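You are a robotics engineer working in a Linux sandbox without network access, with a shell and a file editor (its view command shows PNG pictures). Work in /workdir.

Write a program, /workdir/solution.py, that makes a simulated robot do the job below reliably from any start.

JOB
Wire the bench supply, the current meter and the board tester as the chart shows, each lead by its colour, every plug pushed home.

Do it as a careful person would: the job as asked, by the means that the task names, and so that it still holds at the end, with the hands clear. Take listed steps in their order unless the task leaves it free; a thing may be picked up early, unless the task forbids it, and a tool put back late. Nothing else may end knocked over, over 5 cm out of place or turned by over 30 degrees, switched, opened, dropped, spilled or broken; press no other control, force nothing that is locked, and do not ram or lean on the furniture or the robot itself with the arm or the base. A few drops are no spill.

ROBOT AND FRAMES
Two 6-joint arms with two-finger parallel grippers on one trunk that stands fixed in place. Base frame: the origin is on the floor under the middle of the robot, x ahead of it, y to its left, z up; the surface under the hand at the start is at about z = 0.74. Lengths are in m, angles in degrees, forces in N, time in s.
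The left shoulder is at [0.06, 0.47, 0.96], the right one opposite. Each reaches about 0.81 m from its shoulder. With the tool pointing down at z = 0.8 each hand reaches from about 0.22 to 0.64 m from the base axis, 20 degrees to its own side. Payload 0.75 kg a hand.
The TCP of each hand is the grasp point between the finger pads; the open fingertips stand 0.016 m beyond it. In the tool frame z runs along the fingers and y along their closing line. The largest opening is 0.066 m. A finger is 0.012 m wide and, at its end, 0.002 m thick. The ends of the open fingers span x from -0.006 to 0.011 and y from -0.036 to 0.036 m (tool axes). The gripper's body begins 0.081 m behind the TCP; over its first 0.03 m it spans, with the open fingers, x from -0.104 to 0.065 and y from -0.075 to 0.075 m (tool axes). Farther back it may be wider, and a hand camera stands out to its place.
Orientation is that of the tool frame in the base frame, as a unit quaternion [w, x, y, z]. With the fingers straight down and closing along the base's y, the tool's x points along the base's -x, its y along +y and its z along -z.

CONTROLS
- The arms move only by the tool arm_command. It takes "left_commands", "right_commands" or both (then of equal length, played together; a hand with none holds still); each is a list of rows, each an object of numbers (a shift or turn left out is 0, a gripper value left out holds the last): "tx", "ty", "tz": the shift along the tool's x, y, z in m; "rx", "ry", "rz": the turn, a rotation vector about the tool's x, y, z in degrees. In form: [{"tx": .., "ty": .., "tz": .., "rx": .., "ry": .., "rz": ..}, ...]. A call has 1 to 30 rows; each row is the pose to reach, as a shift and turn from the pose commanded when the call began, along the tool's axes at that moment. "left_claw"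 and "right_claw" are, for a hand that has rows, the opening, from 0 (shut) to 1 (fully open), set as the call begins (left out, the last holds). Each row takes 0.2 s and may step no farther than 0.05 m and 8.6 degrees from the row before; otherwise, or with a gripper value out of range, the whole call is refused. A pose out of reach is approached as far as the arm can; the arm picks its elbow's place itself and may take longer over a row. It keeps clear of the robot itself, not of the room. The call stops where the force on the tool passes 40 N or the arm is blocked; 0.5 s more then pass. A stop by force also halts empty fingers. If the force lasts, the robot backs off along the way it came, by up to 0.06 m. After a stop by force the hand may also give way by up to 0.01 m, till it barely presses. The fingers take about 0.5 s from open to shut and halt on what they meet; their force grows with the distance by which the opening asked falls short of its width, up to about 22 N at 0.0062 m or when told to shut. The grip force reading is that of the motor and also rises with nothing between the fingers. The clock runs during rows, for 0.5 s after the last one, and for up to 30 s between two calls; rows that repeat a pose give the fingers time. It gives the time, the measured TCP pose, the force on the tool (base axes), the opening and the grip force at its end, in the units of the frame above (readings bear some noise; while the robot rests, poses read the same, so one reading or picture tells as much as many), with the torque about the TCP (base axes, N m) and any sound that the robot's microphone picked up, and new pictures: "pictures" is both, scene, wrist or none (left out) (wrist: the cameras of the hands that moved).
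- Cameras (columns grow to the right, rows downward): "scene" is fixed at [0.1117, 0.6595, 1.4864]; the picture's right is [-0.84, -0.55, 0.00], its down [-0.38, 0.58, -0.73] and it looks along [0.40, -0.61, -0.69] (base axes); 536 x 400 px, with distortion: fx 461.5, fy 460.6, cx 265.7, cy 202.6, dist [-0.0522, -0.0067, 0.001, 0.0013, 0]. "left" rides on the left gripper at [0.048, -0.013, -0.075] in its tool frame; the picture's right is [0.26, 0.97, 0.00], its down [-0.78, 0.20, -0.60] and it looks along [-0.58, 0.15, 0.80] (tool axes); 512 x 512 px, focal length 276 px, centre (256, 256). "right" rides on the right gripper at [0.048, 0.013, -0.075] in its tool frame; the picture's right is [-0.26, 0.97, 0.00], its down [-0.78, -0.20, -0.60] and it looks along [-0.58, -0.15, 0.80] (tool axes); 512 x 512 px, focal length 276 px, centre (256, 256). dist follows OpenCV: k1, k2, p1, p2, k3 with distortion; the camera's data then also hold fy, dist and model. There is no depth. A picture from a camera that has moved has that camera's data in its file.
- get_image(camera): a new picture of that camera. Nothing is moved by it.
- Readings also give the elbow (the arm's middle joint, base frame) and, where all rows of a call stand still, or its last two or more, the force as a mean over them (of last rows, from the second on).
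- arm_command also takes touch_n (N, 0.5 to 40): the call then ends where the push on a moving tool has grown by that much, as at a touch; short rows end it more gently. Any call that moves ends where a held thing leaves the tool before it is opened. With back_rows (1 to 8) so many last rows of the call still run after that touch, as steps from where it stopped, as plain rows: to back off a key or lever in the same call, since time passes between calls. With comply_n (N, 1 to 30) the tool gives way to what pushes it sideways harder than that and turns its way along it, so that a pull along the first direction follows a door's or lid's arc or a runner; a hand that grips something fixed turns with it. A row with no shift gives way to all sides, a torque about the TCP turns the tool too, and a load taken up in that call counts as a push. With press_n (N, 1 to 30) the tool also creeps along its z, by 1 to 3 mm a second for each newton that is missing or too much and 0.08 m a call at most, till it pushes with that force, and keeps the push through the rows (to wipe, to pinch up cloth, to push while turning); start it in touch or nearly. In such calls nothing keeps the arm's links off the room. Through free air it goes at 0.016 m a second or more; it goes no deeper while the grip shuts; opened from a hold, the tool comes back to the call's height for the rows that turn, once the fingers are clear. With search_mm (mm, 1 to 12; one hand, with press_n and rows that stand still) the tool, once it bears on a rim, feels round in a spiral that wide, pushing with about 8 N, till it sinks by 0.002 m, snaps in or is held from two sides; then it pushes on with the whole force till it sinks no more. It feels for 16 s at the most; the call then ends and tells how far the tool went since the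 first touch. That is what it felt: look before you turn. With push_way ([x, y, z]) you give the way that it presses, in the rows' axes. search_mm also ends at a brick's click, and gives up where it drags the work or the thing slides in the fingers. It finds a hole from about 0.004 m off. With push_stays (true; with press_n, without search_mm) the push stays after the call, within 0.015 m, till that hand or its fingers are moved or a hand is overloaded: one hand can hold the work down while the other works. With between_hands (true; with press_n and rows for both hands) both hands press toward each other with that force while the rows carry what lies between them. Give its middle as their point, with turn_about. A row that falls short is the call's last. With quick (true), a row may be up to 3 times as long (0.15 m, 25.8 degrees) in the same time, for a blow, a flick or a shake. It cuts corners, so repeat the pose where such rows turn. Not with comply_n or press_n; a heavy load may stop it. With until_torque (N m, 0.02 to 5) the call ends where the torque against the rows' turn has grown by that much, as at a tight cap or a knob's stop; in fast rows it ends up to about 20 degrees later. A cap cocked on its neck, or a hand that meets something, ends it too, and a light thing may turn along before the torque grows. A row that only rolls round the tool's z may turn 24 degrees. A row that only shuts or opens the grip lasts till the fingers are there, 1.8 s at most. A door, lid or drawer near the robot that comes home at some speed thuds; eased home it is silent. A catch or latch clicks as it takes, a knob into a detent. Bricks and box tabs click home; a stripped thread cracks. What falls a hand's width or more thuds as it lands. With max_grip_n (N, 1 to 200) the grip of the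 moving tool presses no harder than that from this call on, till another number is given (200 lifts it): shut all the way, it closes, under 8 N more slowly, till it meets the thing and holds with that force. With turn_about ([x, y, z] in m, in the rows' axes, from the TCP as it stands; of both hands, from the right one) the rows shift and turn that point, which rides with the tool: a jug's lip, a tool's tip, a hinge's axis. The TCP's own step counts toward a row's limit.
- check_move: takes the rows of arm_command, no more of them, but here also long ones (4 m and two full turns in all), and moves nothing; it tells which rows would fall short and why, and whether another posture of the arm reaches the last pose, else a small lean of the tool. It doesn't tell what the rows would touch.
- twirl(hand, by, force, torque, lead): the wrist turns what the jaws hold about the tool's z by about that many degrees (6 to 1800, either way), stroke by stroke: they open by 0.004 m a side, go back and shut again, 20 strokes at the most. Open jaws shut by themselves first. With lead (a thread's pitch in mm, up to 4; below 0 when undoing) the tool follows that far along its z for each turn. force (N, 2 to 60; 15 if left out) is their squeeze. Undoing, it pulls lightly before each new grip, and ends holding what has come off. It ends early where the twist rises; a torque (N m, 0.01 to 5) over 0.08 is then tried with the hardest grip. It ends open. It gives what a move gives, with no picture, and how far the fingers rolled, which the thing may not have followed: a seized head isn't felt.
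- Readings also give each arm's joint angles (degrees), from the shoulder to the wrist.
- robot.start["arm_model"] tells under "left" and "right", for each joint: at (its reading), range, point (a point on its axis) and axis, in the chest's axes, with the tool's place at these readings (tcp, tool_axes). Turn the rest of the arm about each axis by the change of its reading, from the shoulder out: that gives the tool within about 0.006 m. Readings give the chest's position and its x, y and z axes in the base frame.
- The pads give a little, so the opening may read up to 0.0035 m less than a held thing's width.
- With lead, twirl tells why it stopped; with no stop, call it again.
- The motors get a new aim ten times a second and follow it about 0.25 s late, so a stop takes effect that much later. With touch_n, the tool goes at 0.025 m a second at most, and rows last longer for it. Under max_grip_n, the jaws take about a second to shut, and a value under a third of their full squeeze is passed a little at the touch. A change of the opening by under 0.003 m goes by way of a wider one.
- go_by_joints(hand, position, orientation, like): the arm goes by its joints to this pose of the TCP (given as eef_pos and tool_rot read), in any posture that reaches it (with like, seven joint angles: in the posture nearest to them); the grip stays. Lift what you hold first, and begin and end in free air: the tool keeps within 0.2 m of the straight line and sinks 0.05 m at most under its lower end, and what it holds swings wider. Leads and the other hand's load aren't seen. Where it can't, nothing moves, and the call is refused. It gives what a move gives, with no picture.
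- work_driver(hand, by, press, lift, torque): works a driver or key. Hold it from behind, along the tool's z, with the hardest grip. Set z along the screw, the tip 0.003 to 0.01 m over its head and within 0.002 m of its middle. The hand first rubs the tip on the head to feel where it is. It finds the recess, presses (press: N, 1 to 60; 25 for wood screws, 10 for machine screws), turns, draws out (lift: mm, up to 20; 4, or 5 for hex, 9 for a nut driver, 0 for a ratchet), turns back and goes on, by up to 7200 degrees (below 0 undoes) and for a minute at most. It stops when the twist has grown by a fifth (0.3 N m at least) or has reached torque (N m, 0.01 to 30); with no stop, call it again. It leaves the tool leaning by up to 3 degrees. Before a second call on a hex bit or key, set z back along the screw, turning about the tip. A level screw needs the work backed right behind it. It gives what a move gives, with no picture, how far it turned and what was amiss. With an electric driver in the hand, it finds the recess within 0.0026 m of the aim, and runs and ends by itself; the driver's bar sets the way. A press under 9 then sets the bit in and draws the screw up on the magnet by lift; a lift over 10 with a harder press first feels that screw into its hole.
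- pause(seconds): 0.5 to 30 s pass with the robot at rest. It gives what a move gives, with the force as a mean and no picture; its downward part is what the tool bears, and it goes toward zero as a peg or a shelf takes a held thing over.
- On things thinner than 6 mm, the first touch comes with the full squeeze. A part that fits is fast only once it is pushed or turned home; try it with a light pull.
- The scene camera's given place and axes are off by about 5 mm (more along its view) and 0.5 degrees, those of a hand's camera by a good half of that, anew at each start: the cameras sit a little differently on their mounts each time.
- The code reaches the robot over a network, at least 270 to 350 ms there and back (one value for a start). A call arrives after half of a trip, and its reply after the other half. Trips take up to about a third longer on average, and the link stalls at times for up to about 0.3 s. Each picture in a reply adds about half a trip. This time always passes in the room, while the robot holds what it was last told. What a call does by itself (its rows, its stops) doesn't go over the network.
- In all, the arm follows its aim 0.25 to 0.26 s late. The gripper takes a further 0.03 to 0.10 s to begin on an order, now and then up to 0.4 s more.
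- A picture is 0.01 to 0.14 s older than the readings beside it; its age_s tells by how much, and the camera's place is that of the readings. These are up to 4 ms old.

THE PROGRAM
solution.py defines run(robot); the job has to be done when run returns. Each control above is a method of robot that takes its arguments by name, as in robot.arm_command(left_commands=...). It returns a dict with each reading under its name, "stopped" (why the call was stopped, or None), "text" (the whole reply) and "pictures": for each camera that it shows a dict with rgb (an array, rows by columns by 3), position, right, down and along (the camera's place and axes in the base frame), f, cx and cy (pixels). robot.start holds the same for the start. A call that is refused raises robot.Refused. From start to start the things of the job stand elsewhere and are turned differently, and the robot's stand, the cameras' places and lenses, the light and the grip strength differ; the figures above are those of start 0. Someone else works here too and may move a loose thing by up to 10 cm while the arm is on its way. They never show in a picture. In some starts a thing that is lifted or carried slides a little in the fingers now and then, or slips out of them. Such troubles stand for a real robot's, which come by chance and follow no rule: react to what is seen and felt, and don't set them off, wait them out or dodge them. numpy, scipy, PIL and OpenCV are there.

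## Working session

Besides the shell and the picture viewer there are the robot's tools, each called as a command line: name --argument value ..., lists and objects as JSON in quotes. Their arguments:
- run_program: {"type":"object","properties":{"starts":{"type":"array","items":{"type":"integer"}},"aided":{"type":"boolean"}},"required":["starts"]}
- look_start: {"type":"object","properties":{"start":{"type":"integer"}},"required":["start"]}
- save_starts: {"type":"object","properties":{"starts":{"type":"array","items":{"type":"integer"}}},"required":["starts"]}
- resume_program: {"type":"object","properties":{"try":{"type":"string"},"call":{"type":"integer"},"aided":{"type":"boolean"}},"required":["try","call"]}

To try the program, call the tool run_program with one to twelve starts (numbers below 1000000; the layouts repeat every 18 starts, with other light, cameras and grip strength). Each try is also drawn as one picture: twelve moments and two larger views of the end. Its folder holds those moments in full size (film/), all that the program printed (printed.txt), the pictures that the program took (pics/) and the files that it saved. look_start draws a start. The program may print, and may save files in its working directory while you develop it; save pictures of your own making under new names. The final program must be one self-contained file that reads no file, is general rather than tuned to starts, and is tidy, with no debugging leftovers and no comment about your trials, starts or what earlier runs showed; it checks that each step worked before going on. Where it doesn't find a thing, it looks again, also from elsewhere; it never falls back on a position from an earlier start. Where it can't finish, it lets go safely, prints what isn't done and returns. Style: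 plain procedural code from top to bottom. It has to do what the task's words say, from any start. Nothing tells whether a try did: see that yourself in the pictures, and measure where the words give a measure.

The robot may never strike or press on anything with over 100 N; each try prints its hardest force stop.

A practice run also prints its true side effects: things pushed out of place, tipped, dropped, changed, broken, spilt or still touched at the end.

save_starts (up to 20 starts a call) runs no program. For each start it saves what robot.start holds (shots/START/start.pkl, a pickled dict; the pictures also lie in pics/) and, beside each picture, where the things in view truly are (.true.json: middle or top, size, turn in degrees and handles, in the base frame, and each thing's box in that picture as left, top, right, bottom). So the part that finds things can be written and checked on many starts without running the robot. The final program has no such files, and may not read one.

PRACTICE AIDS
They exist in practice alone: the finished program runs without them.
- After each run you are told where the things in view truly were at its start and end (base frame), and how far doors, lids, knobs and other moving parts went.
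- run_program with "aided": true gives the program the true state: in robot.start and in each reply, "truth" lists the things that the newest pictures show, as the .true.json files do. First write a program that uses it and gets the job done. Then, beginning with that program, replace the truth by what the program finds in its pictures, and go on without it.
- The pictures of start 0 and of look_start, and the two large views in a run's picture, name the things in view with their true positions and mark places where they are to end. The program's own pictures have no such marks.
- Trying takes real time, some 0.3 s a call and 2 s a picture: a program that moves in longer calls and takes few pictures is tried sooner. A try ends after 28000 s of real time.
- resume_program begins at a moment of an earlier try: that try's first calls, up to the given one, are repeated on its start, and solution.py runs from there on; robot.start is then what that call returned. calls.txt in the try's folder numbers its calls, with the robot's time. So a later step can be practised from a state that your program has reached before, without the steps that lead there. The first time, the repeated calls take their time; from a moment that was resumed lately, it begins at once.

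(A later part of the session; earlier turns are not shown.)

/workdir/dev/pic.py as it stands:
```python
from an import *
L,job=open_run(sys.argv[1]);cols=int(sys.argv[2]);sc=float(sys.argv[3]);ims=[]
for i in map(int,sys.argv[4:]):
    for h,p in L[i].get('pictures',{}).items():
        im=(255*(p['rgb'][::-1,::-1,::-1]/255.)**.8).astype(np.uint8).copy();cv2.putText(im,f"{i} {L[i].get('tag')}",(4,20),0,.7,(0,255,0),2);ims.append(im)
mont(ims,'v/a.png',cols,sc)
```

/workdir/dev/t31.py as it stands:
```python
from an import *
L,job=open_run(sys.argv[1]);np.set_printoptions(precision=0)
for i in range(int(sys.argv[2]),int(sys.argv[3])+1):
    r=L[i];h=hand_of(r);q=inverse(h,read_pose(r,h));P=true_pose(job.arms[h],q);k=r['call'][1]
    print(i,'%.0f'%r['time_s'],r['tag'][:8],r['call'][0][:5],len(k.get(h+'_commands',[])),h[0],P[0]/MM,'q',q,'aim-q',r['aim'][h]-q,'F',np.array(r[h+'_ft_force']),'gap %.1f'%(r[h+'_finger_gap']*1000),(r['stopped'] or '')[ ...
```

```bash
cd /workdir && python3 dev/ev.py 025_start181 436 560 | grep -v "measure_held\|direct_grip" | cut -c1-135 | head -62; python3 dev/t31.py 025_start181 505 527 | cut -c1-135
```

```text
436 plug_in yellow-tester
436   take yellow-tester -> right p30 r6 direct
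436     look_again (250.7,-347.6 h-110) -> None 125/0.00 124/0.00 118/0.00
439     survey [yellow] -> [(array([[[0.01877633, 0.01870781, 0.01913876],
440     look_again (288.5,-254.4 h-149) -> (287.3,-254.2 h-149) 121/0.27 119/0.28 117/0.24 119/1.00
442     cable_beside  -> False
442     pick_up  -> True 135/1.00
447       close_on  -> True  gap 10.9 off [-0.3 -2.2  0.5]
449   insert  -> True
453     push  -> 16.4
479   make_fast yellow-tester -> False
479     inspect yellow-tester -> (-2.9,-0.1,-0.0 h0 t1 r-11) 124/0.76
480     grip_seated  -> True
486       close_on  -> True  gap 10.9 off [-3.5  0.1  0.7]
487     push  -> 16.1
493       ! snap
498     inspect yellow-tester -> (-2.2,0.0,-0.1 h-0 r15) 125/0.86
499     grip_seated  -> True
505       close_on  -> True  gap 12.4 off [-2.9  2.3 -1.4]
505         ! pop
506     push  -> 14.0
506       ! snap
511     inspect yellow-tester -> (-0.6,0.3,0.0 h-1 r14) 125/0.62
512 plug_in yellow-meter
512 survey [black red white blue yellow] -> []  [] [] [] [] []
512 make_fast white-tester -> False
512   inspect white-tester
512     !  stopped in row 6 (right hand): the arm was blocked; the commanded pose is now the measured one
515     ! arrived failed (468.8,-318.9,844.8 h-180 t-20) at (453.0,-266.2,846.0 h-175 t-20)
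517     ! arrived failed (472.0,-310.0,844.8 h140 t-20) at (454.6,-256.4,846.1 h148 t-19)
518     !  stopped in row 25 (right hand): the arm was blocked; the commanded pose is now the measured one
520     !  stopped in row 12 (right hand): the arm was blocked; the commanded pose is now the measured one
524     ! arrived failed (453.5,-318.9,839.2 h-180 t-35) at (438.5,-264.6,843.8 h-174 t-36)
524 make_fast black-tester -> False
524   inspect black-tester
526     ! arrived failed (475.9,-279.2,845.7 h-140 t-15) at (462.7,-248.2,847.2 h-138 t-16)
528     ! arrived failed (468.6,-273.9,844.8 h-180 t-20) at (460.8,-251.8,844.0 h-178 t-20)
530     ! arrived failed (471.8,-265.1,844.8 h140 t-20) at (462.0,-241.8,844.9 h144 t-19)
532     ! arrived failed (467.8,-286.1,843.4 h-140 t-25) at (454.0,-252.0,843.1 h-138 t-25)
534     ! arrived failed (470.4,-294.7,841.5 h-120 t-30) at (453.8,-250.4,845.5 h-117 t-31)
537     ! arrived failed (453.3,-273.9,839.2 h-180 t-35) at (446.1,-252.6,839.3 h-177 t-35)
537 make_fast yellow-tester -> True
537   inspect yellow-tester -> (-0.5,0.1,0.0 h0 r15) 123/0.69
539 make_fast white-supply -> False
539   inspect white-supply
540     ! arrived failed (475.4,-130.2,845.7 h-140 t-15) at (484.9,-162.6,833.9 h-141 t-12)
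542     ! arrived failed (468.0,-124.9,844.8 h-180 t-20) at (485.1,-163.5,838.7 h178 t-19)
544     ! arrived failed (471.2,-116.1,844.8 h140 t-20) at (481.5,-154.9,829.9 h137 t-20)
546     ! arrived failed (467.2,-137.0,843.4 h-140 t-25) at (474.4,-159.4,828.0 h-141 t-22)
548     ! arrived failed (469.8,-145.7,841.5 h-120 t-30) at (474.1,-161.0,831.2 h-120 t-28)
551     ! arrived failed (452.7,-124.9,839.2 h-180 t-35) at (469.7,-159.1,829.5 h178 t-34)
551 make_fast black-supply -> False
551   inspect black-supply
552     !  stopped in row 18 (right hand): the force on the tool passed its limit at 40 N (the readings are from after the stop); the c
554     !  stopped in row 9 (right hand): the force on the tool passed its limit at 40 N (the readings are from after the stop); the co
556     !  stopped in row 6 (right hand): the force on the tool passed its limit at 40 N (the readings are from after the stop); the co
559     ! arrived failed (467.1,-91.0,843.4 h-140 t-25) at (486.0,-145.1,808.0 h-141 t-19)
505 1187 close_on arm_c 4 r [ 476. -226.  790.] q [ 37.  30. 109. -47.  26.  83.] aim-q [-1. -0. -0. -0. -0. -1.] F [-5. -0.  6.] gap 1
506 1188 push arm_c 2 r [ 476. -228.  790.] q [ 37.  30. 109. -46.  27.  82.] aim-q [-0. -0. -1. -0. -1. -0.] F [-12.  -7.   7.] gap 12
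507 1190 push arm_c 2 r [ 476. -228.  790.] q [ 37.  30. 109. -46.  27.  82.] aim-q [-1. -0. -1. -1. -0. -0.] F [-18.  -8.  10.] gap 12
508 1191 push arm_c 5 r [ 476. -228.  790.] q [ 37.  30. 109. -46.  27.  83.] aim-q [ 0. -1. -0. -0.  0. -0.] F [-4. -2.  3.] gap 12.9 
509 1193 make_fas arm_c 4 r [ 477. -228.  791.] q [ 37.  30. 109. -46.  27.  82.] aim-q [ 0. -1. -0. -0.  0.  0.] F [ 2.  3. -1.] gap 2
510 1195 make_fas arm_c 5 r [ 467. -225.  830.] q [ 38.  24. 109. -38.  31.  74.] aim-q [-0. -2. -0. -0.  0.  0.] F [ 6.  6. -5.] gap 2
511 1200 inspect arm_c 21 r [ 470. -228.  844.] q [ 29.  24. 100.   5.  43. -11.] aim-q [-1. -0. -1.  0.  0. -1.] F [-7. -2. -1.] gap 3
512 1202 inspect arm_c 6 r [ 448. -247.  848.] q [ 26.  20. 108.  13.  41. -24.] aim-q [0. 0. 0. 0. 0. 0.] F [-4.  2. -1.] gap 40.1 sto
513 1204 inspect go_by 0 r [ 445. -241.  848.] q [ 27.  20. 108.  13.  40. -24.] aim-q [-1. -1. -0. -0.  0. -0.] F [ 2.  4. -1.] gap 39
514 1208 inspect arm_c 16 r [ 453. -266.  846.] q [ 30.  17. 113. -12.  33.  38.] aim-q [-7. -2.  1. -2.  1.  0.] F [10. 28. -7.] gap 4
515 1209 inspect go_by 0 r [ 446. -253.  847.] q [ 32.  17. 113. -12.  33.  38.] aim-q [-2. -1. -0. -0.  0. -0.] F [-5.  4. -3.] gap 40
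516 1212 inspect arm_c 13 r [ 455. -256.  846.] q [ 35.  23. 103. -22.  49.  86.] aim-q [-6. -0. -0. -2.  2.  3.] F [-7. 16. -3.] gap 4
517 1214 inspect go_by 0 r [ 448. -246.  846.] q [ 37.  23. 103. -22.  49.  86.] aim-q [-1. -1. -0. -0.  0.  0.] F [-3.  2. -1.] gap 40
518 1219 inspect arm_c 30 r [ 439. -250.  846.] q [ 25.  17. 115.  20.  31. -19.] aim-q [0. 0. 0. 0. 0. 0.] F [-7.  4. -2.] gap 40.6 st
519 1221 inspect go_by 0 r [ 436. -244.  846.] q [ 26.  17. 115.  20.  31. -19.] aim-q [-1. -1. -0.  0.  0. -1.] F [ 0.  3. -2.] gap 40
520 1224 inspect arm_c 17 r [ 436. -247.  848.] q [ 21.  17. 116.  41.  35. -65.] aim-q [0. 0. 0. 0. 0. 0.] F [ 1.  5. -2.] gap 40.6 st
521 1226 inspect go_by 0 r [ 433. -240.  849.] q [ 22.  17. 116.  42.  35. -64.] aim-q [-1. -1. -0. -0.  0. -0.] F [ 5.  5. -1.] gap 40
522 1232 inspect arm_c 30 r [ 440. -263.  844.] q [ 34.  14. 125. -56.  19.  79.] aim-q [ -14.    2.  -10.   97.   16. -143.] F [ 8. 25
523 1234 inspect arm_c 6 r [ 439. -265.  844.] q [ 34.  14. 127. -64.  17.  91.] aim-q [-6. -1.  1. -1.  2.  1.] F [ 8. 26. -6.] gap 44
524 1236 inspect go_by 0 r [ 432. -253.  844.] q [ 36.  14. 127. -65.  17.  92.] aim-q [-2. -1. -0.  0.  0. -1.] F [-4.  4. -1.] gap 41
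525 1242 inspect arm_c 27 r [ 463. -248.  847.] q [ 26.  21. 105.   9.  41. -18.] aim-q [-4. -0. -1. -1.  1. -2.] F [-7. 10. -1.] gap 4
526 1243 inspect go_by 0 r [ 460. -242.  848.] q [ 27.  21. 105.   9.  41. -18.] aim-q [-1. -1. -0. -1.  0.  0.] F [ 0.  3. -1.] gap 40
527 1247 inspect arm_c 16 r [ 461. -252.  844.] q [ 32.  20. 108. -15.  37.  45.] aim-q [-3. -2.  0. -1.  0.  0.] F [ 8. 14. -5.] gap 4
```

```bash
cd /workdir && python3 dev/pic.py 025_start181 4 0.72 451 479 498 511 523 538 541 550 && python3 dev/ev.py 025_start181 560 600 | cut -c1-130 | head -22
```

```text
561     ! arrived failed (469.6,-99.7,841.5 h-120 t-30) at (486.2,-150.7,818.9 h-124 t-25)
563     ! arrived failed (452.5,-78.9,839.2 h-180 t-35) at (482.4,-146.2,817.1 h176 t-32 r6)
563 make_fast red-supply -> False
563   inspect red-supply
564     !  stopped in row 10 (right hand): the force on the tool passed its limit at 40 N (the readings are from after the stop); 
566     !  stopped in row 4 (right hand): the force on the tool passed its limit at 43 N (the readings are from after the stop); t
568     !  stopped in row 11 (right hand): the arm was blocked (hand on something outside); the commanded pose is now the measured
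570     !  stopped in row 11 (right hand): the force on the tool passed its limit at 47 N (the readings are from after the stop); 
572     !  stopped in row 15 (right hand): the force on the tool passed its limit at 40 N (the readings are from after the stop); 
573 make_fast blue-supply -> True
573   inspect blue-supply -> (-0.9,-0.3,-0.0 h1 t-1) 120/0.80
576 make_fast yellow-meter -> False
576   inspect yellow-meter -> (-1.8,0.1,-0.1 h-1) 117/0.88
577   grip_seated  -> True
581     close_on  -> True  gap 11.0 off [-2.2 -0.8 -0.4]
582   push  -> 16.2
594   inspect yellow-meter -> (-0.1,-0.0,-0.0 h-0) 118/0.78
595 make_fast red-meter -> True
595   inspect red-meter -> (-0.1,-0.4,0.1 h-1 r-14) 119/0.77
596 make_fast blue-meter -> True
596   inspect blue-meter -> (0.0,-0.2,0.0 h0) 119/0.72
597 clear_apron yellow
```

View /workdir/v/a.png

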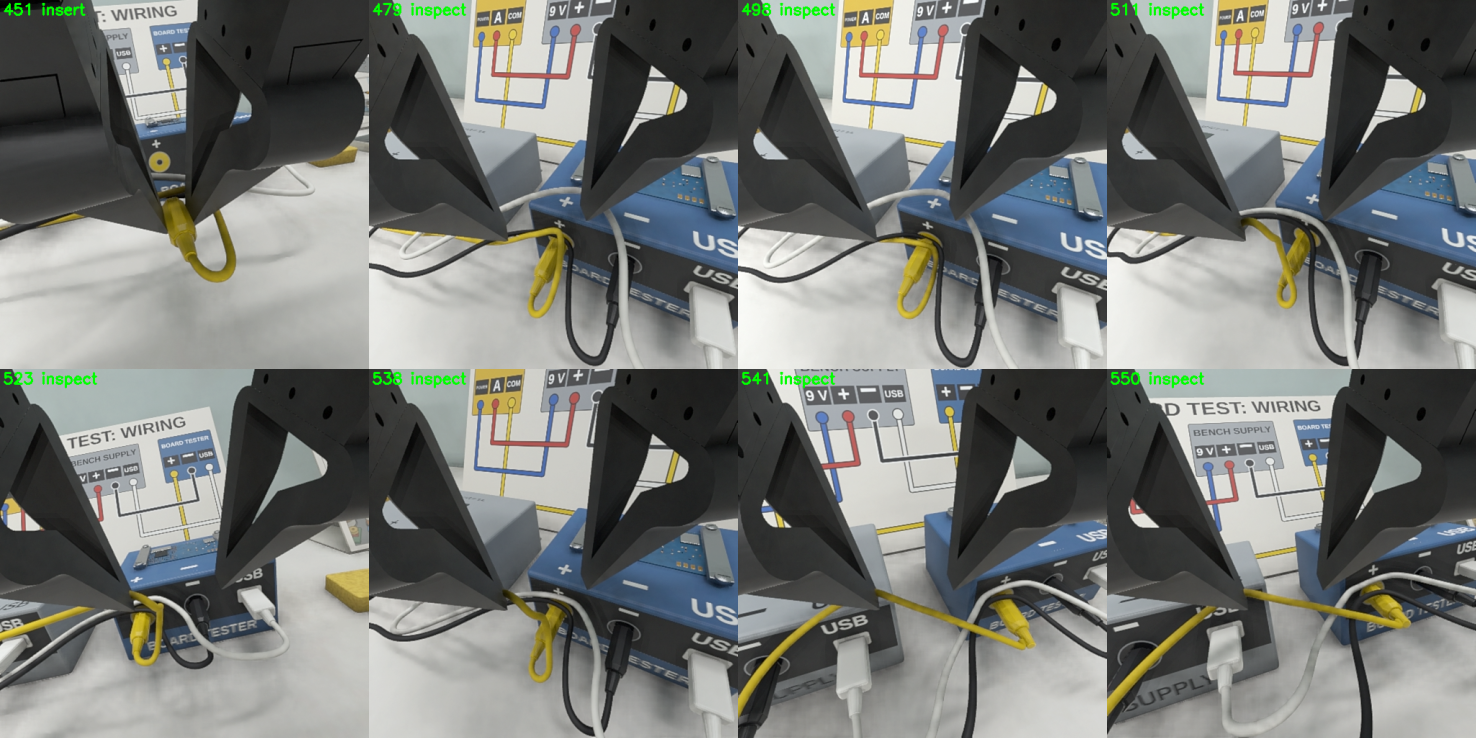

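```bash
cd /workdir; ls; wc -l parts/*.py; diff -r parts /tmp/parts_025 && echo same
```

```text
dev
parts
pics
runs
shots
solution.py
start0
v
   82 parts/10_head.py
   87 parts/20_kin.py
  106 parts/30_edges.py
  197 parts/40_calib.py
  148 parts/50_motion.py
  248 parts/60_plugs.py
  178 parts/62_plan.py
  110 parts/70_search.py
  486 parts/80_work.py
 1642 total
same
```

```bash
cd /workdir; cat parts/80_work.py
```

```text
# ---------------------------------------------------------------- picking up and putting down

def look_again(job, plan, lead, plug):
    """Hovers over the place where a plug was seen and gives its pose now, or None where it is gone."""
    view = look_from(job, plan.hand, hover_pose(plug, plan.grip), approach_gap(lead), 0.002)
    found = find_plugs(job, view, lead, expected=plug) if view else []
    best = max(found, key=lambda fit: fit.sureness - 3 * apart(fit.pose, plug), default=None)
    return best.pose if best and apart(best.pose, plug) < 0.12 else None


def holding(job, hand, lead):
    return -4 * MM < gap_now(job, hand) - plug_size(lead)[1] < 1.5 * MM


def load_of(job, hand, lead):
    return [place(job.arms[hand].held, part) for part in plug_parts(lead)]


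def let_go(job, hand, lead):
    """Opens the fingers a little and draws them away from the plug."""
    set_gap(job, hand, approach_gap(lead) + 2 * MM)
    job.arms[hand].held = None
    position, axes = pose_now(job, hand)
    upward = UP - axes[2, 1] * axes[:, 1]
    go(job, hand, (position + 0.032 * upward - 0.012 * axes[:, 2], axes), stride=0.02)


def close_on(job, hand, lead, plug, grip):
    """Shuts the fingers on a plug and notes its pose in the tool's frame; tells whether they hold it."""
    if not (set_gap(job, hand, 0.0) and holding(job, hand, lead)):
        return False
    position = compose(invert(plug), pose_now(job, hand))[0] @ grip_frame(grip) * (1, 0, 1)
    job.arms[hand].held = invert((position, grip_frame(grip).T @ grip[1]))
    return True


def pick_up(job, hand, lead, plug, grip):
    """Comes down on a plug that the hand hovers over, looks once more, grips and lifts it."""
    above = over_plug(plug, grip, 0.016)
    if not (go(job, hand, above, stride=0.015) and settle(job, hand, above[0], 0.8 * MM)):
        return False
    view = look(job, hand)
    fit = fit_plug(lead, view, camera_of(job, view), plug, (3, 2, 1, 1, 2, 4), ((0, 0),), lead == "white")
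    plug = np.r_[fit.pose[0][:2], plug[0][2]], about_z(heading(fit.pose[1]) - heading(plug[1])) @ plug[1]
    return (fit.share > 0.4 and go(job, hand, over_plug(plug, grip, -2 * MM), stride=0.006)
            and close_on(job, hand, lead, plug, grip)
            and go(job, hand, hover_pose(plug, grip), stride=0.02) and holding(job, hand, lead))


def carry(job, hand, lead, pose, rise, picture=False):
    """Takes the held plug over this tool pose and lowers it there; tells whether it is still held."""
    return (travel(job, hand, raised(pose, rise), load=load_of(job, hand, lead))
            and go(job, hand, pose, picture=picture, stride=0.015) and holding(job, hand, lead))


def measure_held(job, hand, lead):
    """Finds the plug's pose in the fingers with the hand camera; tells whether it could be made out."""
    arm, view = job.arms[hand], look(job, hand)
    fine_starts = [(rise, tilt) for rise in (0, -1, 1) for tilt in range(-12, 13, 4)]
    for spread, starts, enough in (
            ((1.5, 0.5, 1, 2, 10, 1.5), [(0, tilt) for tilt in (0, -10, 10)], 0.7),
            ((4, 0.5, 3, 5, 25, 2), [(along, tilt) for along in (0, -6, 6) for tilt in (0, -15, 15, -35, 35)], 0.5)):
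        fit = fit_plug(lead, view, arm.mount, arm.held, spread, starts, lead == "white", PINCH, fine_starts)
        if fit.share > enough and fit.count > 30:
            arm.held = fit.pose
            return True
    return False


def nudge(job, lead, plug, backward):
    """Draws the fingertips across a plug: one on its edge tips over, one in a tight place comes out of it.

    Gives the pose at which it should lie then, or None where the fingers cannot get at it.
    """
    middle, yaw = place(plug, MIDDLE) * (1, 1, 0), heading(plug[1]) % 180 - 90
    height, stroke = (11.5 * MM, 12 * MM) if on_edge(plug) else (2 * MM, 45 * MM)
    way = about_z(yaw)[:, 0] * (1 if (middle[0] < 0.33) != (backward and on_edge(plug)) else -1)
    for run_up in np.array([20, 16, 13, 10, 7, 4, 1]) * MM:
        for hand in sorted(HANDS, key=lambda hand: -SIDE[hand] * middle[1]):
            for pitch in (10, 25, -10, -25):
                axes = tool_axes(yaw, pitch)
                start = middle - run_up * way - axes @ FINGER[0][:2].mean(axis=0), axes
                start = raised(start, job.table + height - lowest(start, finger_parts(NUDGE_GAP)))
                end = start[0] + (run_up + stroke) * way, axes
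                stops = [raised(start, 0.04), start, end, raised(end, 0.04)]
                if all(feasible(job, hand, stop, NUDGE_GAP, 1 * MM) for stop in stops):
                    use(job, hand)
                    if travel(job, hand, stops[0], NUDGE_GAP):
                        for stop in stops[1:]:
                            go(job, hand, stop, stride=0.008)
                    return level(job, lead, (plug[0] + stroke * way, plug[1]))
    return None


def tow(job, lead, plug):
    """Pulls a plug into the open by its cable; gives the pose at which it should lie then, or None."""
    pull = np.array([np.clip(0.33 - plug[0][0], -0.07, 0.07), 0, 0])
    for back in np.arange(0.03, 0.1, 0.01):
        stub = shifted(level(job, lead, plug), (-back, 0, 0))
        for hand in sorted(HANDS, key=lambda hand: -SIDE[hand] * stub[0][1]):
            for grip in [grip_pose(lead, pitch, roll) for roll in (0, -12, 12) for pitch in (15, 30, 45, 0)]:
                goal = stub[0] + pull, stub[1]
                if all(can_grip(job, hand, lead, pose, grip, 0.002) for pose in (stub, goal)):
                    use(job, hand)
                    if travel(job, hand, hover_pose(stub, grip), approach_gap(lead)):
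                        if go(job, hand, over_plug(stub, grip, -2 * MM), stride=0.008) and set_gap(job, hand, 0.0):
                            go(job, hand, over_plug(goal, grip, 6 * MM), stride=0.008)
                        let_go(job, hand, lead)
                    return level(job, lead, (plug[0] + pull, plug[1]))
    return None


def outward(socket):
    """1 for a lead's left socket, -1 for its right one."""
    return 1 if socket == sockets_of(socket[0])[0] else -1


def apron_edge(job):
    """The loops of the plugged leads come to rest between this x and the instruments."""
    return min(box[0][0] for box in job.boxes.values()) - APRON


def spots_before(job, socket, near):
    """Costs and poses for a plug on the table between y = near and its socket, within reach of its other end."""
    lead, front = socket[0], socket_pose(job, *socket)[0]
    anchors = [socket_pose(job, *other)[0] for other in sockets_of(lead) if other != socket and other in job.filled]
    return [(8 * abs(y - front[1]) + 6 * abs(y - near) + 8 * abs(x - front[0] + 0.11),
             level(job, lead, (np.array([x, y, 0]), about_z(yaw * outward(socket)))))
            for x in front[0] - np.arange(0.08, 0.21, 0.015)
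            for y in np.arange(min(near, front[1]) - 0.08, max(near, front[1]) + 0.08, 0.02)
            if all(np.hypot(*(anchor[:2] - (x, y))) < np.linalg.norm(anchor - front) + 0.05 for anchor in anchors)
            for yaw in (0, 30, 60, 85)]


def spots_aside(job, socket, near):
    """Costs and poses for a plug off the apron, best a little outward of y = near, which keeps its lead straight."""
    side, edge = outward(socket), apron_edge(job)
    return [(50 * abs(step - 0.025) + 10 * abs(edge - 0.03 - x),
             level(job, socket[0], (np.array([x, near + side * step, 0]), about_z(90 * side))))
            for x in np.arange(edge - 0.01, 0.215, -0.006) for step in np.arange(-0.05, 0.1, 0.015)]


def crowding(job, plug):
    """How much already lies where this plug and the fingers beside it would be."""
    footprint = np.array([(x, y, 0) for x in range(-40, 17, 2) for y in range(-16, 17, 2)]) * MM
    cells = np.round((place(plug, footprint)[:, :2] - AREA_CORNER) / MM).astype(int)
    clutter = job.clutter[tuple(np.clip(cells, 0, np.subtract(AREA_CELLS, 1)).T)].mean()
    return clutter + sum(max(0, 0.5 - apart(plug, other) / 0.1) for poses in job.lying.values() for other in poses)


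def laying_pose(job, hand, lead, plug):
    """The tool's pose that lays the held plug on the table at this pose, or None where it cannot go there."""
    held = job.arms[hand].held
    fingers, parts = invert(held)[1][:, 2], load_of(job, hand, lead) + finger_parts(gap_now(job, hand))
    for roll in (0, -9, 9, -18, 18):
        axes = tool_axes(heading(plug[1]), np.clip(np.degrees(np.arctan2(fingers[0], -fingers[2])), -10, 45), roll)
        pose = place(plug, MIDDLE) - axes @ place(held, MIDDLE), axes
        pose = raised(pose, job.table + 1 * MM - lowest(pose, parts))
        if all(feasible(job, hand, raised(pose, rise), approach_gap(lead), 0.012) for rise in (0, 0.06)):
            return pose
    return None


def put_down(job, hand, socket, spots, origin=None):
    """Lays the held plug on the best of these spots; where its cable holds it back, at its origin or just below."""
    lead, options = socket[0], []
    for cost, plug in sorted(((cost + 25 * crowding(job, plug), plug) for cost, plug in spots), key=lambda s: s[0]):
        if len(options) < 15 and laying_pose(job, hand, lead, plug):
            plan = direct_grip(job, socket, plug)
            options.append((cost + (plan.cost / 2 if plan else 15), plug))
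    for plug in (min(options, key=lambda option: option[0], default=(0, origin))[1], origin, None):
        plug = plug or level(job, lead, compose(pose_now(job, hand), job.arms[hand].held))
        pose = holding(job, hand, lead) and laying_pose(job, hand, lead, plug)
        if pose and carry(job, hand, lead, pose, 0.06):
            job.lying[lead].append(plug)
            break
    let_go(job, hand, lead)


def own_plug(job, socket):
    """The loose plug that is meant for this socket, or None; with its ends swapped a lead would be twisted."""
    side, last = outward(socket), len(open_sockets(job, socket[0])) == 1
    plugs = [plug for plug in job.lying[socket[0]] if last or plug[1][1, 0] * side > -0.7]
    return max(plugs, key=lambda plug: plug[0][1] * side, default=None)


def take(job, socket, direct, wary):
    """Finds the loose plug that is meant for this socket and picks it up, trying anew after each mishap.

    With direct, it prefers a grip that can push the plug home. With wary, it takes a shallow one where a deep one
    might pinch another cable. Gives the plan that worked, or None.
    """
    lead, missed, surveys, hemmed, askew = socket[0], 0, 0, False, False
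    lost = len(job.lying[lead]) < len(open_sockets(job, lead))
    for attempt in range(14):
        if lost and surveys < 3:
            survey(job, [lead], [lead])
            surveys, lost = surveys + 1, False
        believed, shallow = own_plug(job, socket), hemmed != (missed % 3 == 2)
        if not believed:
            return None
        lying = job.lying[lead] = [pose for pose in job.lying[lead] if pose is not believed]
        plan = not on_edge(believed) and (direct and not shallow and direct_grip(job, socket, believed)
                                          or lifting_grip(job, socket, believed, shallow))
        if plan:
            plug = look_again(job, plan, lead, believed)
        else:
            plug = attempt < 8 and nudge(job, lead, believed, attempt % 4 > 1) or tow(job, lead, believed)
        if not plug:
            job.mistaken.append((lead, believed))
            lost = True
            continue
        lost = any(apart(pose, plug) < 0.02 for pose in lying)
        lying[:] = [pose for pose in lying if apart(pose, plug) > 0.02] + [plug]
        askew = not (askew or leans_alike(plug, believed))
        moved = apart(plug, believed) > 0.015 or plug[1][:, 0] @ believed[1][:, 0] < 0.8
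        if lost or moved or askew or on_edge(plug) or not plan:
            continue
        if wary and cable_beside(job, look(job, plan.hand), lead, plug):
            wary, hemmed = False, True
            continue
        if can_grip(job, plan.hand, lead, plug, plan.grip, 0.002):
            if pick_up(job, plan.hand, lead, plug, plan.grip):
                plan.origin = lying.pop()
                return plan
            let_go(job, plan.hand, lead)
        missed += 1
    return None


# ---------------------------------------------------------------- pushing home

def push_lead(hand, joints, force):
    """By how much the aim of each joint must lead it for the tool to push with this force."""
    points, axes, pose = arm_chain(hand, joints)
    return np.degrees(np.cross(axes, pose[0] - points) @ force / STIFFNESS)


def push(job, hand, socket, home, run_up=()):
    """Moves the held plug along its socket's axis toward the tool pose home; gives how deep its tip got.

    The joints are soft and stick, so the run-up keeps them all moving one way and corrects their aim
    at each of its stops. The force then grows only as the tip gets in, till the plug snaps home or stalls.
    """
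    arm, length, way = job.arms[hand], plug_size(socket[0])[0], socket_pose(job, *socket)[1][:, 0]
    tip, snaps = place(arm.held, np.array([length, 0, 0])), job.snaps

    def lag(depth):
        return place(home, tip) + (depth - length) * way - place(pose_now(job, hand), tip)

    def on_axis(depth):
        return joints_for(arm, (home[0] + (depth - length) * way, home[1]))

    def correction(shift):
        now = joints_now(job, hand)
        return with_position(hand, now, forward(hand, now)[0] + shift) - now

    down, up = slack(hand, on_axis(0))
    lead, trim = np.where(on_axis(0) > on_axis(-5 * MM), up, down), np.zeros(6)
    for depth in run_up:
        if not send(job, hand, [on_axis(depth) + lead + trim] * 2):
            return -way @ lag(0)
        trim = np.clip(trim + 0.6 * correction(lag(depth)), -0.5, 0.5)
    depth, force, stalls = -way @ lag(0), 0.0, 0
    for _ in range(25):
        goal, snapped = on_axis(depth + 2.5 * MM), job.snaps > snaps
        aim = goal + lead + trim + push_lead(hand, goal, force * way) + 0.5 * correction(lag(0)[2] * UP)
        if not send(job, hand, [aim] * 2):
            break
        gain, depth = -way @ lag(0) - depth, -way @ lag(0)
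        give = np.linalg.norm(forward(hand, goal + push_lead(hand, goal, 16 * way))[0] - forward(hand, goal)[0]) / 16
        most = min(np.interp(depth, (1 * MM, 3 * MM, 6 * MM), (2.5, 7, 16)), LONGEST_LEAD / give)
        stalls = stalls + 1 if gain < 0.3 * MM and force >= most - 0.5 else 0
        if snapped or stalls == 2 or depth > length + 4 * MM:
            break
        force = float(np.clip(force + 1.5 * (2 - gain / MM), 0, most))
    if arm.aim_known:
        now = joints_now(job, hand)
        send(job, hand, list(np.linspace(arm.aim, now + np.mean(slack(hand, now), axis=0), 6)[1:]))
    if job.snaps > snaps:
        job.snapped.add(socket)
    return depth


def insert(job, hand, socket):
    """Carries the held plug to its socket and pushes it in; tells whether it sticks there."""
    lead, arm = socket[0], job.arms[hand]
    length, axis = plug_size(lead)[0], socket_pose(job, *socket)

    def lined_up(back):
        option = insertion_roll(job, hand, socket, invert(arm.held))
        return option and line_up(job, socket, option[1], invert(arm.held), back)

    if not (lined_up(0) and carry(job, hand, lead, lined_up(0.09), 0.02, picture=True)
            and measure_held(job, hand, lead)):
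        return False
    for offset in np.array([(0, 0, 0), (0, 0, 0.7), (0, 0, -0.7)]) * MM:
        if not (lined_up(0) and go(job, hand, lined_up(length + 0.024), picture=True, stride=0.015)
                and holding(job, hand, lead)):
            return False
        measure_held(job, hand, lead)
        learn_from(job, look(job, hand))
        home = lined_up(0)
        if not home:
            return False
        push(job, hand, socket, (home[0] + offset, home[1]), np.array([-13, -8.5, -4.5, -1.5]) * MM)
        if socket in job.snapped or not holding(job, hand, lead):
            return socket in job.snapped
        measure_held(job, hand, lead)
        seat = compose(invert(axis), compose(pose_now(job, hand), arm.held))
        if seat[0][0] + length > 5 * MM and np.linalg.norm(seat[0][1:]) < 2.5 * MM:
            return True
        position, axes = pose_now(job, hand)
        go(job, hand, (position - 0.025 * axis[1][:, 0], axes), stride=0.01)
    return False


# ---------------------------------------------------------------- checking

def fit_seated(job, view, socket):
    """The fit of a plug that sticks in this socket or hangs from its mouth; its pose is counted from home."""
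    lead, name = socket
    camera, outline, tip = camera_of(job, view), front_outline(name), np.array([plug_size(lead)[0], 0, 0])
    front = fit_pose([view], [camera], job.boxes[name], lambda *_: outline, (0.7, 0.7, 0.4, 0.1, 0.1, 0.2), (3, 2, 2))
    home = shifted(front.pose, [0, BOXES[name][2][lead], 0])
    fit = fit_plug(lead, view, camera, home, (8, 0.4, 0.3, 2 if lead == "white" else 15, 2, 2),
                   [(-back, 0) for back in (0, 3, 6, 9, 12)], pivot=np.zeros(3))
    if fit.share < 0.5:
        hanging = fit_plug(lead, view, camera, shifted(compose(home, ((2 * MM, 0, 0), about_y(-20))), -tip),
                           (3, 1, 1, 10, 15, 10), [(0, tilt) for tilt in (-20, -10, 0, 10)], pivot=tip)
        fit = hanging if hanging.share > 0.55 else fit
    fit.pose = compose(invert(home), fit.pose)
    return fit


def inspect(job, hand, socket):
    """The pose, counted from home, of the plug that sticks in this socket, or None where none is seen."""
    fits = []
    for yaw, pitch in ((-40, 15), (0, 20), (40, 20), (-40, 25), (-60, 30), (0, 35)):
        if len(fits) < 3 and all(fit.share < 0.55 for fit in fits):
            pose = compose(socket_pose(job, *socket), (MIDDLE, tool_axes(yaw * SIDE[hand], pitch)))
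            view = look_from(job, hand, shifted(pose, [-0.008, 0, -0.062]), 0.04)
            fits += [fit_seated(job, view, socket)] if view else []
    best = max(fits, key=lambda fit: fit.share * (fit.count > 30), default=None)
    return best.pose if best and best.count > 30 and best.share > 0.42 else None


def grip_seated(job, hand, socket, seat):
    """Takes a fresh, deep grip on the plug that sticks in this socket; tells whether the fingers hold it."""
    lead, droop = socket[0], np.degrees(np.arcsin(seat[1][2, 0]))
    plug = compose(socket_pose(job, *socket), (seat[0], about_z(heading(seat[1])) @ about_y(-droop)))
    for roll in (0,) if lead == "white" else (0, -10, 10, -20, 20):
        for pitch in (30, 35, 40, 45):
            grip = grip_pose(lead, pitch - droop, roll, 0.011)
            pose = over_plug(plug, grip, 0, 2 * MM)
            above = raised(shifted(pose, (0, 0, -0.012)), 0.025)
            if all(feasible(job, hand, stop, approach_gap(lead), 0.001, socket) for stop in (pose, above)):
                return (travel(job, hand, above, approach_gap(lead)) and go(job, hand, pose, stride=0.012)
                        and settle(job, hand, pose[0], 1 * MM) and close_on(job, hand, lead, plug, grip))
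    return False


def able_hands(job, socket):
    """The hand that is best placed to push a plug into this socket, and the other one if it can do that too."""
    options = {hand: insertion_roll(job, hand, socket, grip_pose(socket[0], 30)) for hand in HANDS}
    best, other = sorted(HANDS, key=lambda hand: (options[hand] or (100,))[0]
                         - SIDE[hand] * socket_pose(job, *socket)[0][1])
    return [best, other] if options[other] else [best]


def make_fast(job, hand, socket):
    """Looks at a socket: a plug short of home is pushed on, one that hangs askew is taken out and laid down.

    Tells whether the plug was found home, with nothing to do.
    """
    lead, length = socket[0], plug_size(socket[0])[0]
    job.home.discard(socket)
    other = next((other for other in able_hands(job, socket) if other != hand), hand)
    for attempt, hand in enumerate((hand, hand, other, other)):
        seat = inspect(job, hand, socket)
        if not seat:
            job.filled.discard(socket)
            job.snapped.discard(socket)
            break
        job.filled.add(socket)
        back, way = -seat[0][0], socket_pose(job, *socket)[1][:, 0]
        if back < 1 * MM and (socket in job.snapped or attempt > 0):
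            job.home.add(socket)
            job.snapped.add(socket)
            return attempt == 0
        if grip_seated(job, hand, socket, seat):
            position, axes = pose_now(job, hand)
            if seat[1][0, 0] < np.cos(np.radians(8)) or back > length - 2 * MM:
                job.filled.discard(socket)
                job.snapped.discard(socket)
                go(job, hand, (position - 0.05 * way, axes), stride=0.01)
                put_down(job, hand, socket, spots_before(job, socket, position[1]))
                break
            push(job, hand, socket, (position + back * way, axes))
        let_go(job, hand, lead)
    return False


# ---------------------------------------------------------------- the job

def on_apron(job, plug):
    return place(plug, MIDDLE)[0] > apron_edge(job) + 0.01


def lead_order(job, flats):
    """The leads from the nearest to the instruments to the farthest; white, the hardest to free, wins a close call.

    A lead on the apron that lies across another one comes after it: cleared away first, it cannot hook it.
    """
    depth = {lead: np.mean([plug[0][0] for plug in job.lying[lead]] or [0]) for lead in PLUGS}
    depth["white"] += 0.013
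    for upper, lower in permutations(sorted(PLUGS, key=depth.get), 2):
        if (depth[upper] > depth[lower] and any(on_apron(job, plug) for plug in job.lying[upper])
                and lies_on(job, flats, upper, lower) and not lies_on(job, flats, lower, upper)):
            depth[upper] = depth[lower] - 1 * MM
    return sorted(PLUGS, key=depth.get, reverse=True)


def clear_apron(job, lead):
    """Moves a loose lead away from the instruments, where the loop of another one would come to trap it."""
    moved = False
    for socket in sockets_of(lead) if len(open_sockets(job, lead)) == 2 else ():
        plug = own_plug(job, socket)
        if plug and on_apron(job, plug):
            plan, moved = take(job, socket, False, True), True
            if plan:
                put_down(job, plan.hand, socket, spots_aside(job, socket, plan.origin[0][1]), plan.origin)
    if moved:
        survey(job, list(PLUGS), [])


def plug_in(job, socket):
    """Brings a loose plug of this socket's lead home; one that is gripped awkwardly is first laid down anew."""
    lead = socket[0]
    for attempt in range(7):
        plan = socket not in job.filled and take(job, socket, True, attempt < 2)
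        if not plan:
            return
        hand = plan.hand
        if not (plan.direct and insert(job, hand, socket)) and holding(job, hand, lead):
            put_down(job, hand, socket, spots_before(job, socket, pose_now(job, hand)[0][1]), plan.origin)
            continue
        let_go(job, hand, lead)
        if socket in job.snapped:
            job.filled.add(socket)
        else:
            make_fast(job, hand, socket)


def wire(job):
    """Plugs in the leads one by one, with the others out of the way, then checks every socket."""
    leads = lead_order(job, survey(job, list(PLUGS), list(PLUGS)))
    sockets = sorted((socket for lead in leads for socket in sockets_of(lead)),
                     key=lambda socket: socket_pose(job, *socket)[0][1])
    for _ in range(4):
        for rank, lead in enumerate(leads):
            if open_sockets(job, lead):
                for later in reversed(leads[rank + 1:]):
                    clear_apron(job, later)
                first, second = sorted(sockets_of(lead), key=lambda socket: socket[1] != "supply")
                for socket in (first, second, first):
                    plug_in(job, socket)
                survey(job, list(PLUGS), leads[rank + 1:rank + 2])
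        if all([make_fast(job, able_hands(job, socket)[0], socket) for socket in sockets]):
            return


def run(robot):
    job = new_job(robot)
    for hand in HANDS:
        park(job, hand)
    unsure = [hand for hand in HANDS if not learn_arm(job, hand)]
    if all(learn_arm(job, hand) for hand in unsure):
        wire(job)
    else:
        print("The three instruments could not all be made out.")
    park(job, job.busy)
    undone = [" at the ".join(socket) for lead in PLUGS for socket in sockets_of(lead) if socket not in job.home]
    print("Not plugged home: " + ", ".join(undone) if undone else "All five leads are plugged home.")
```

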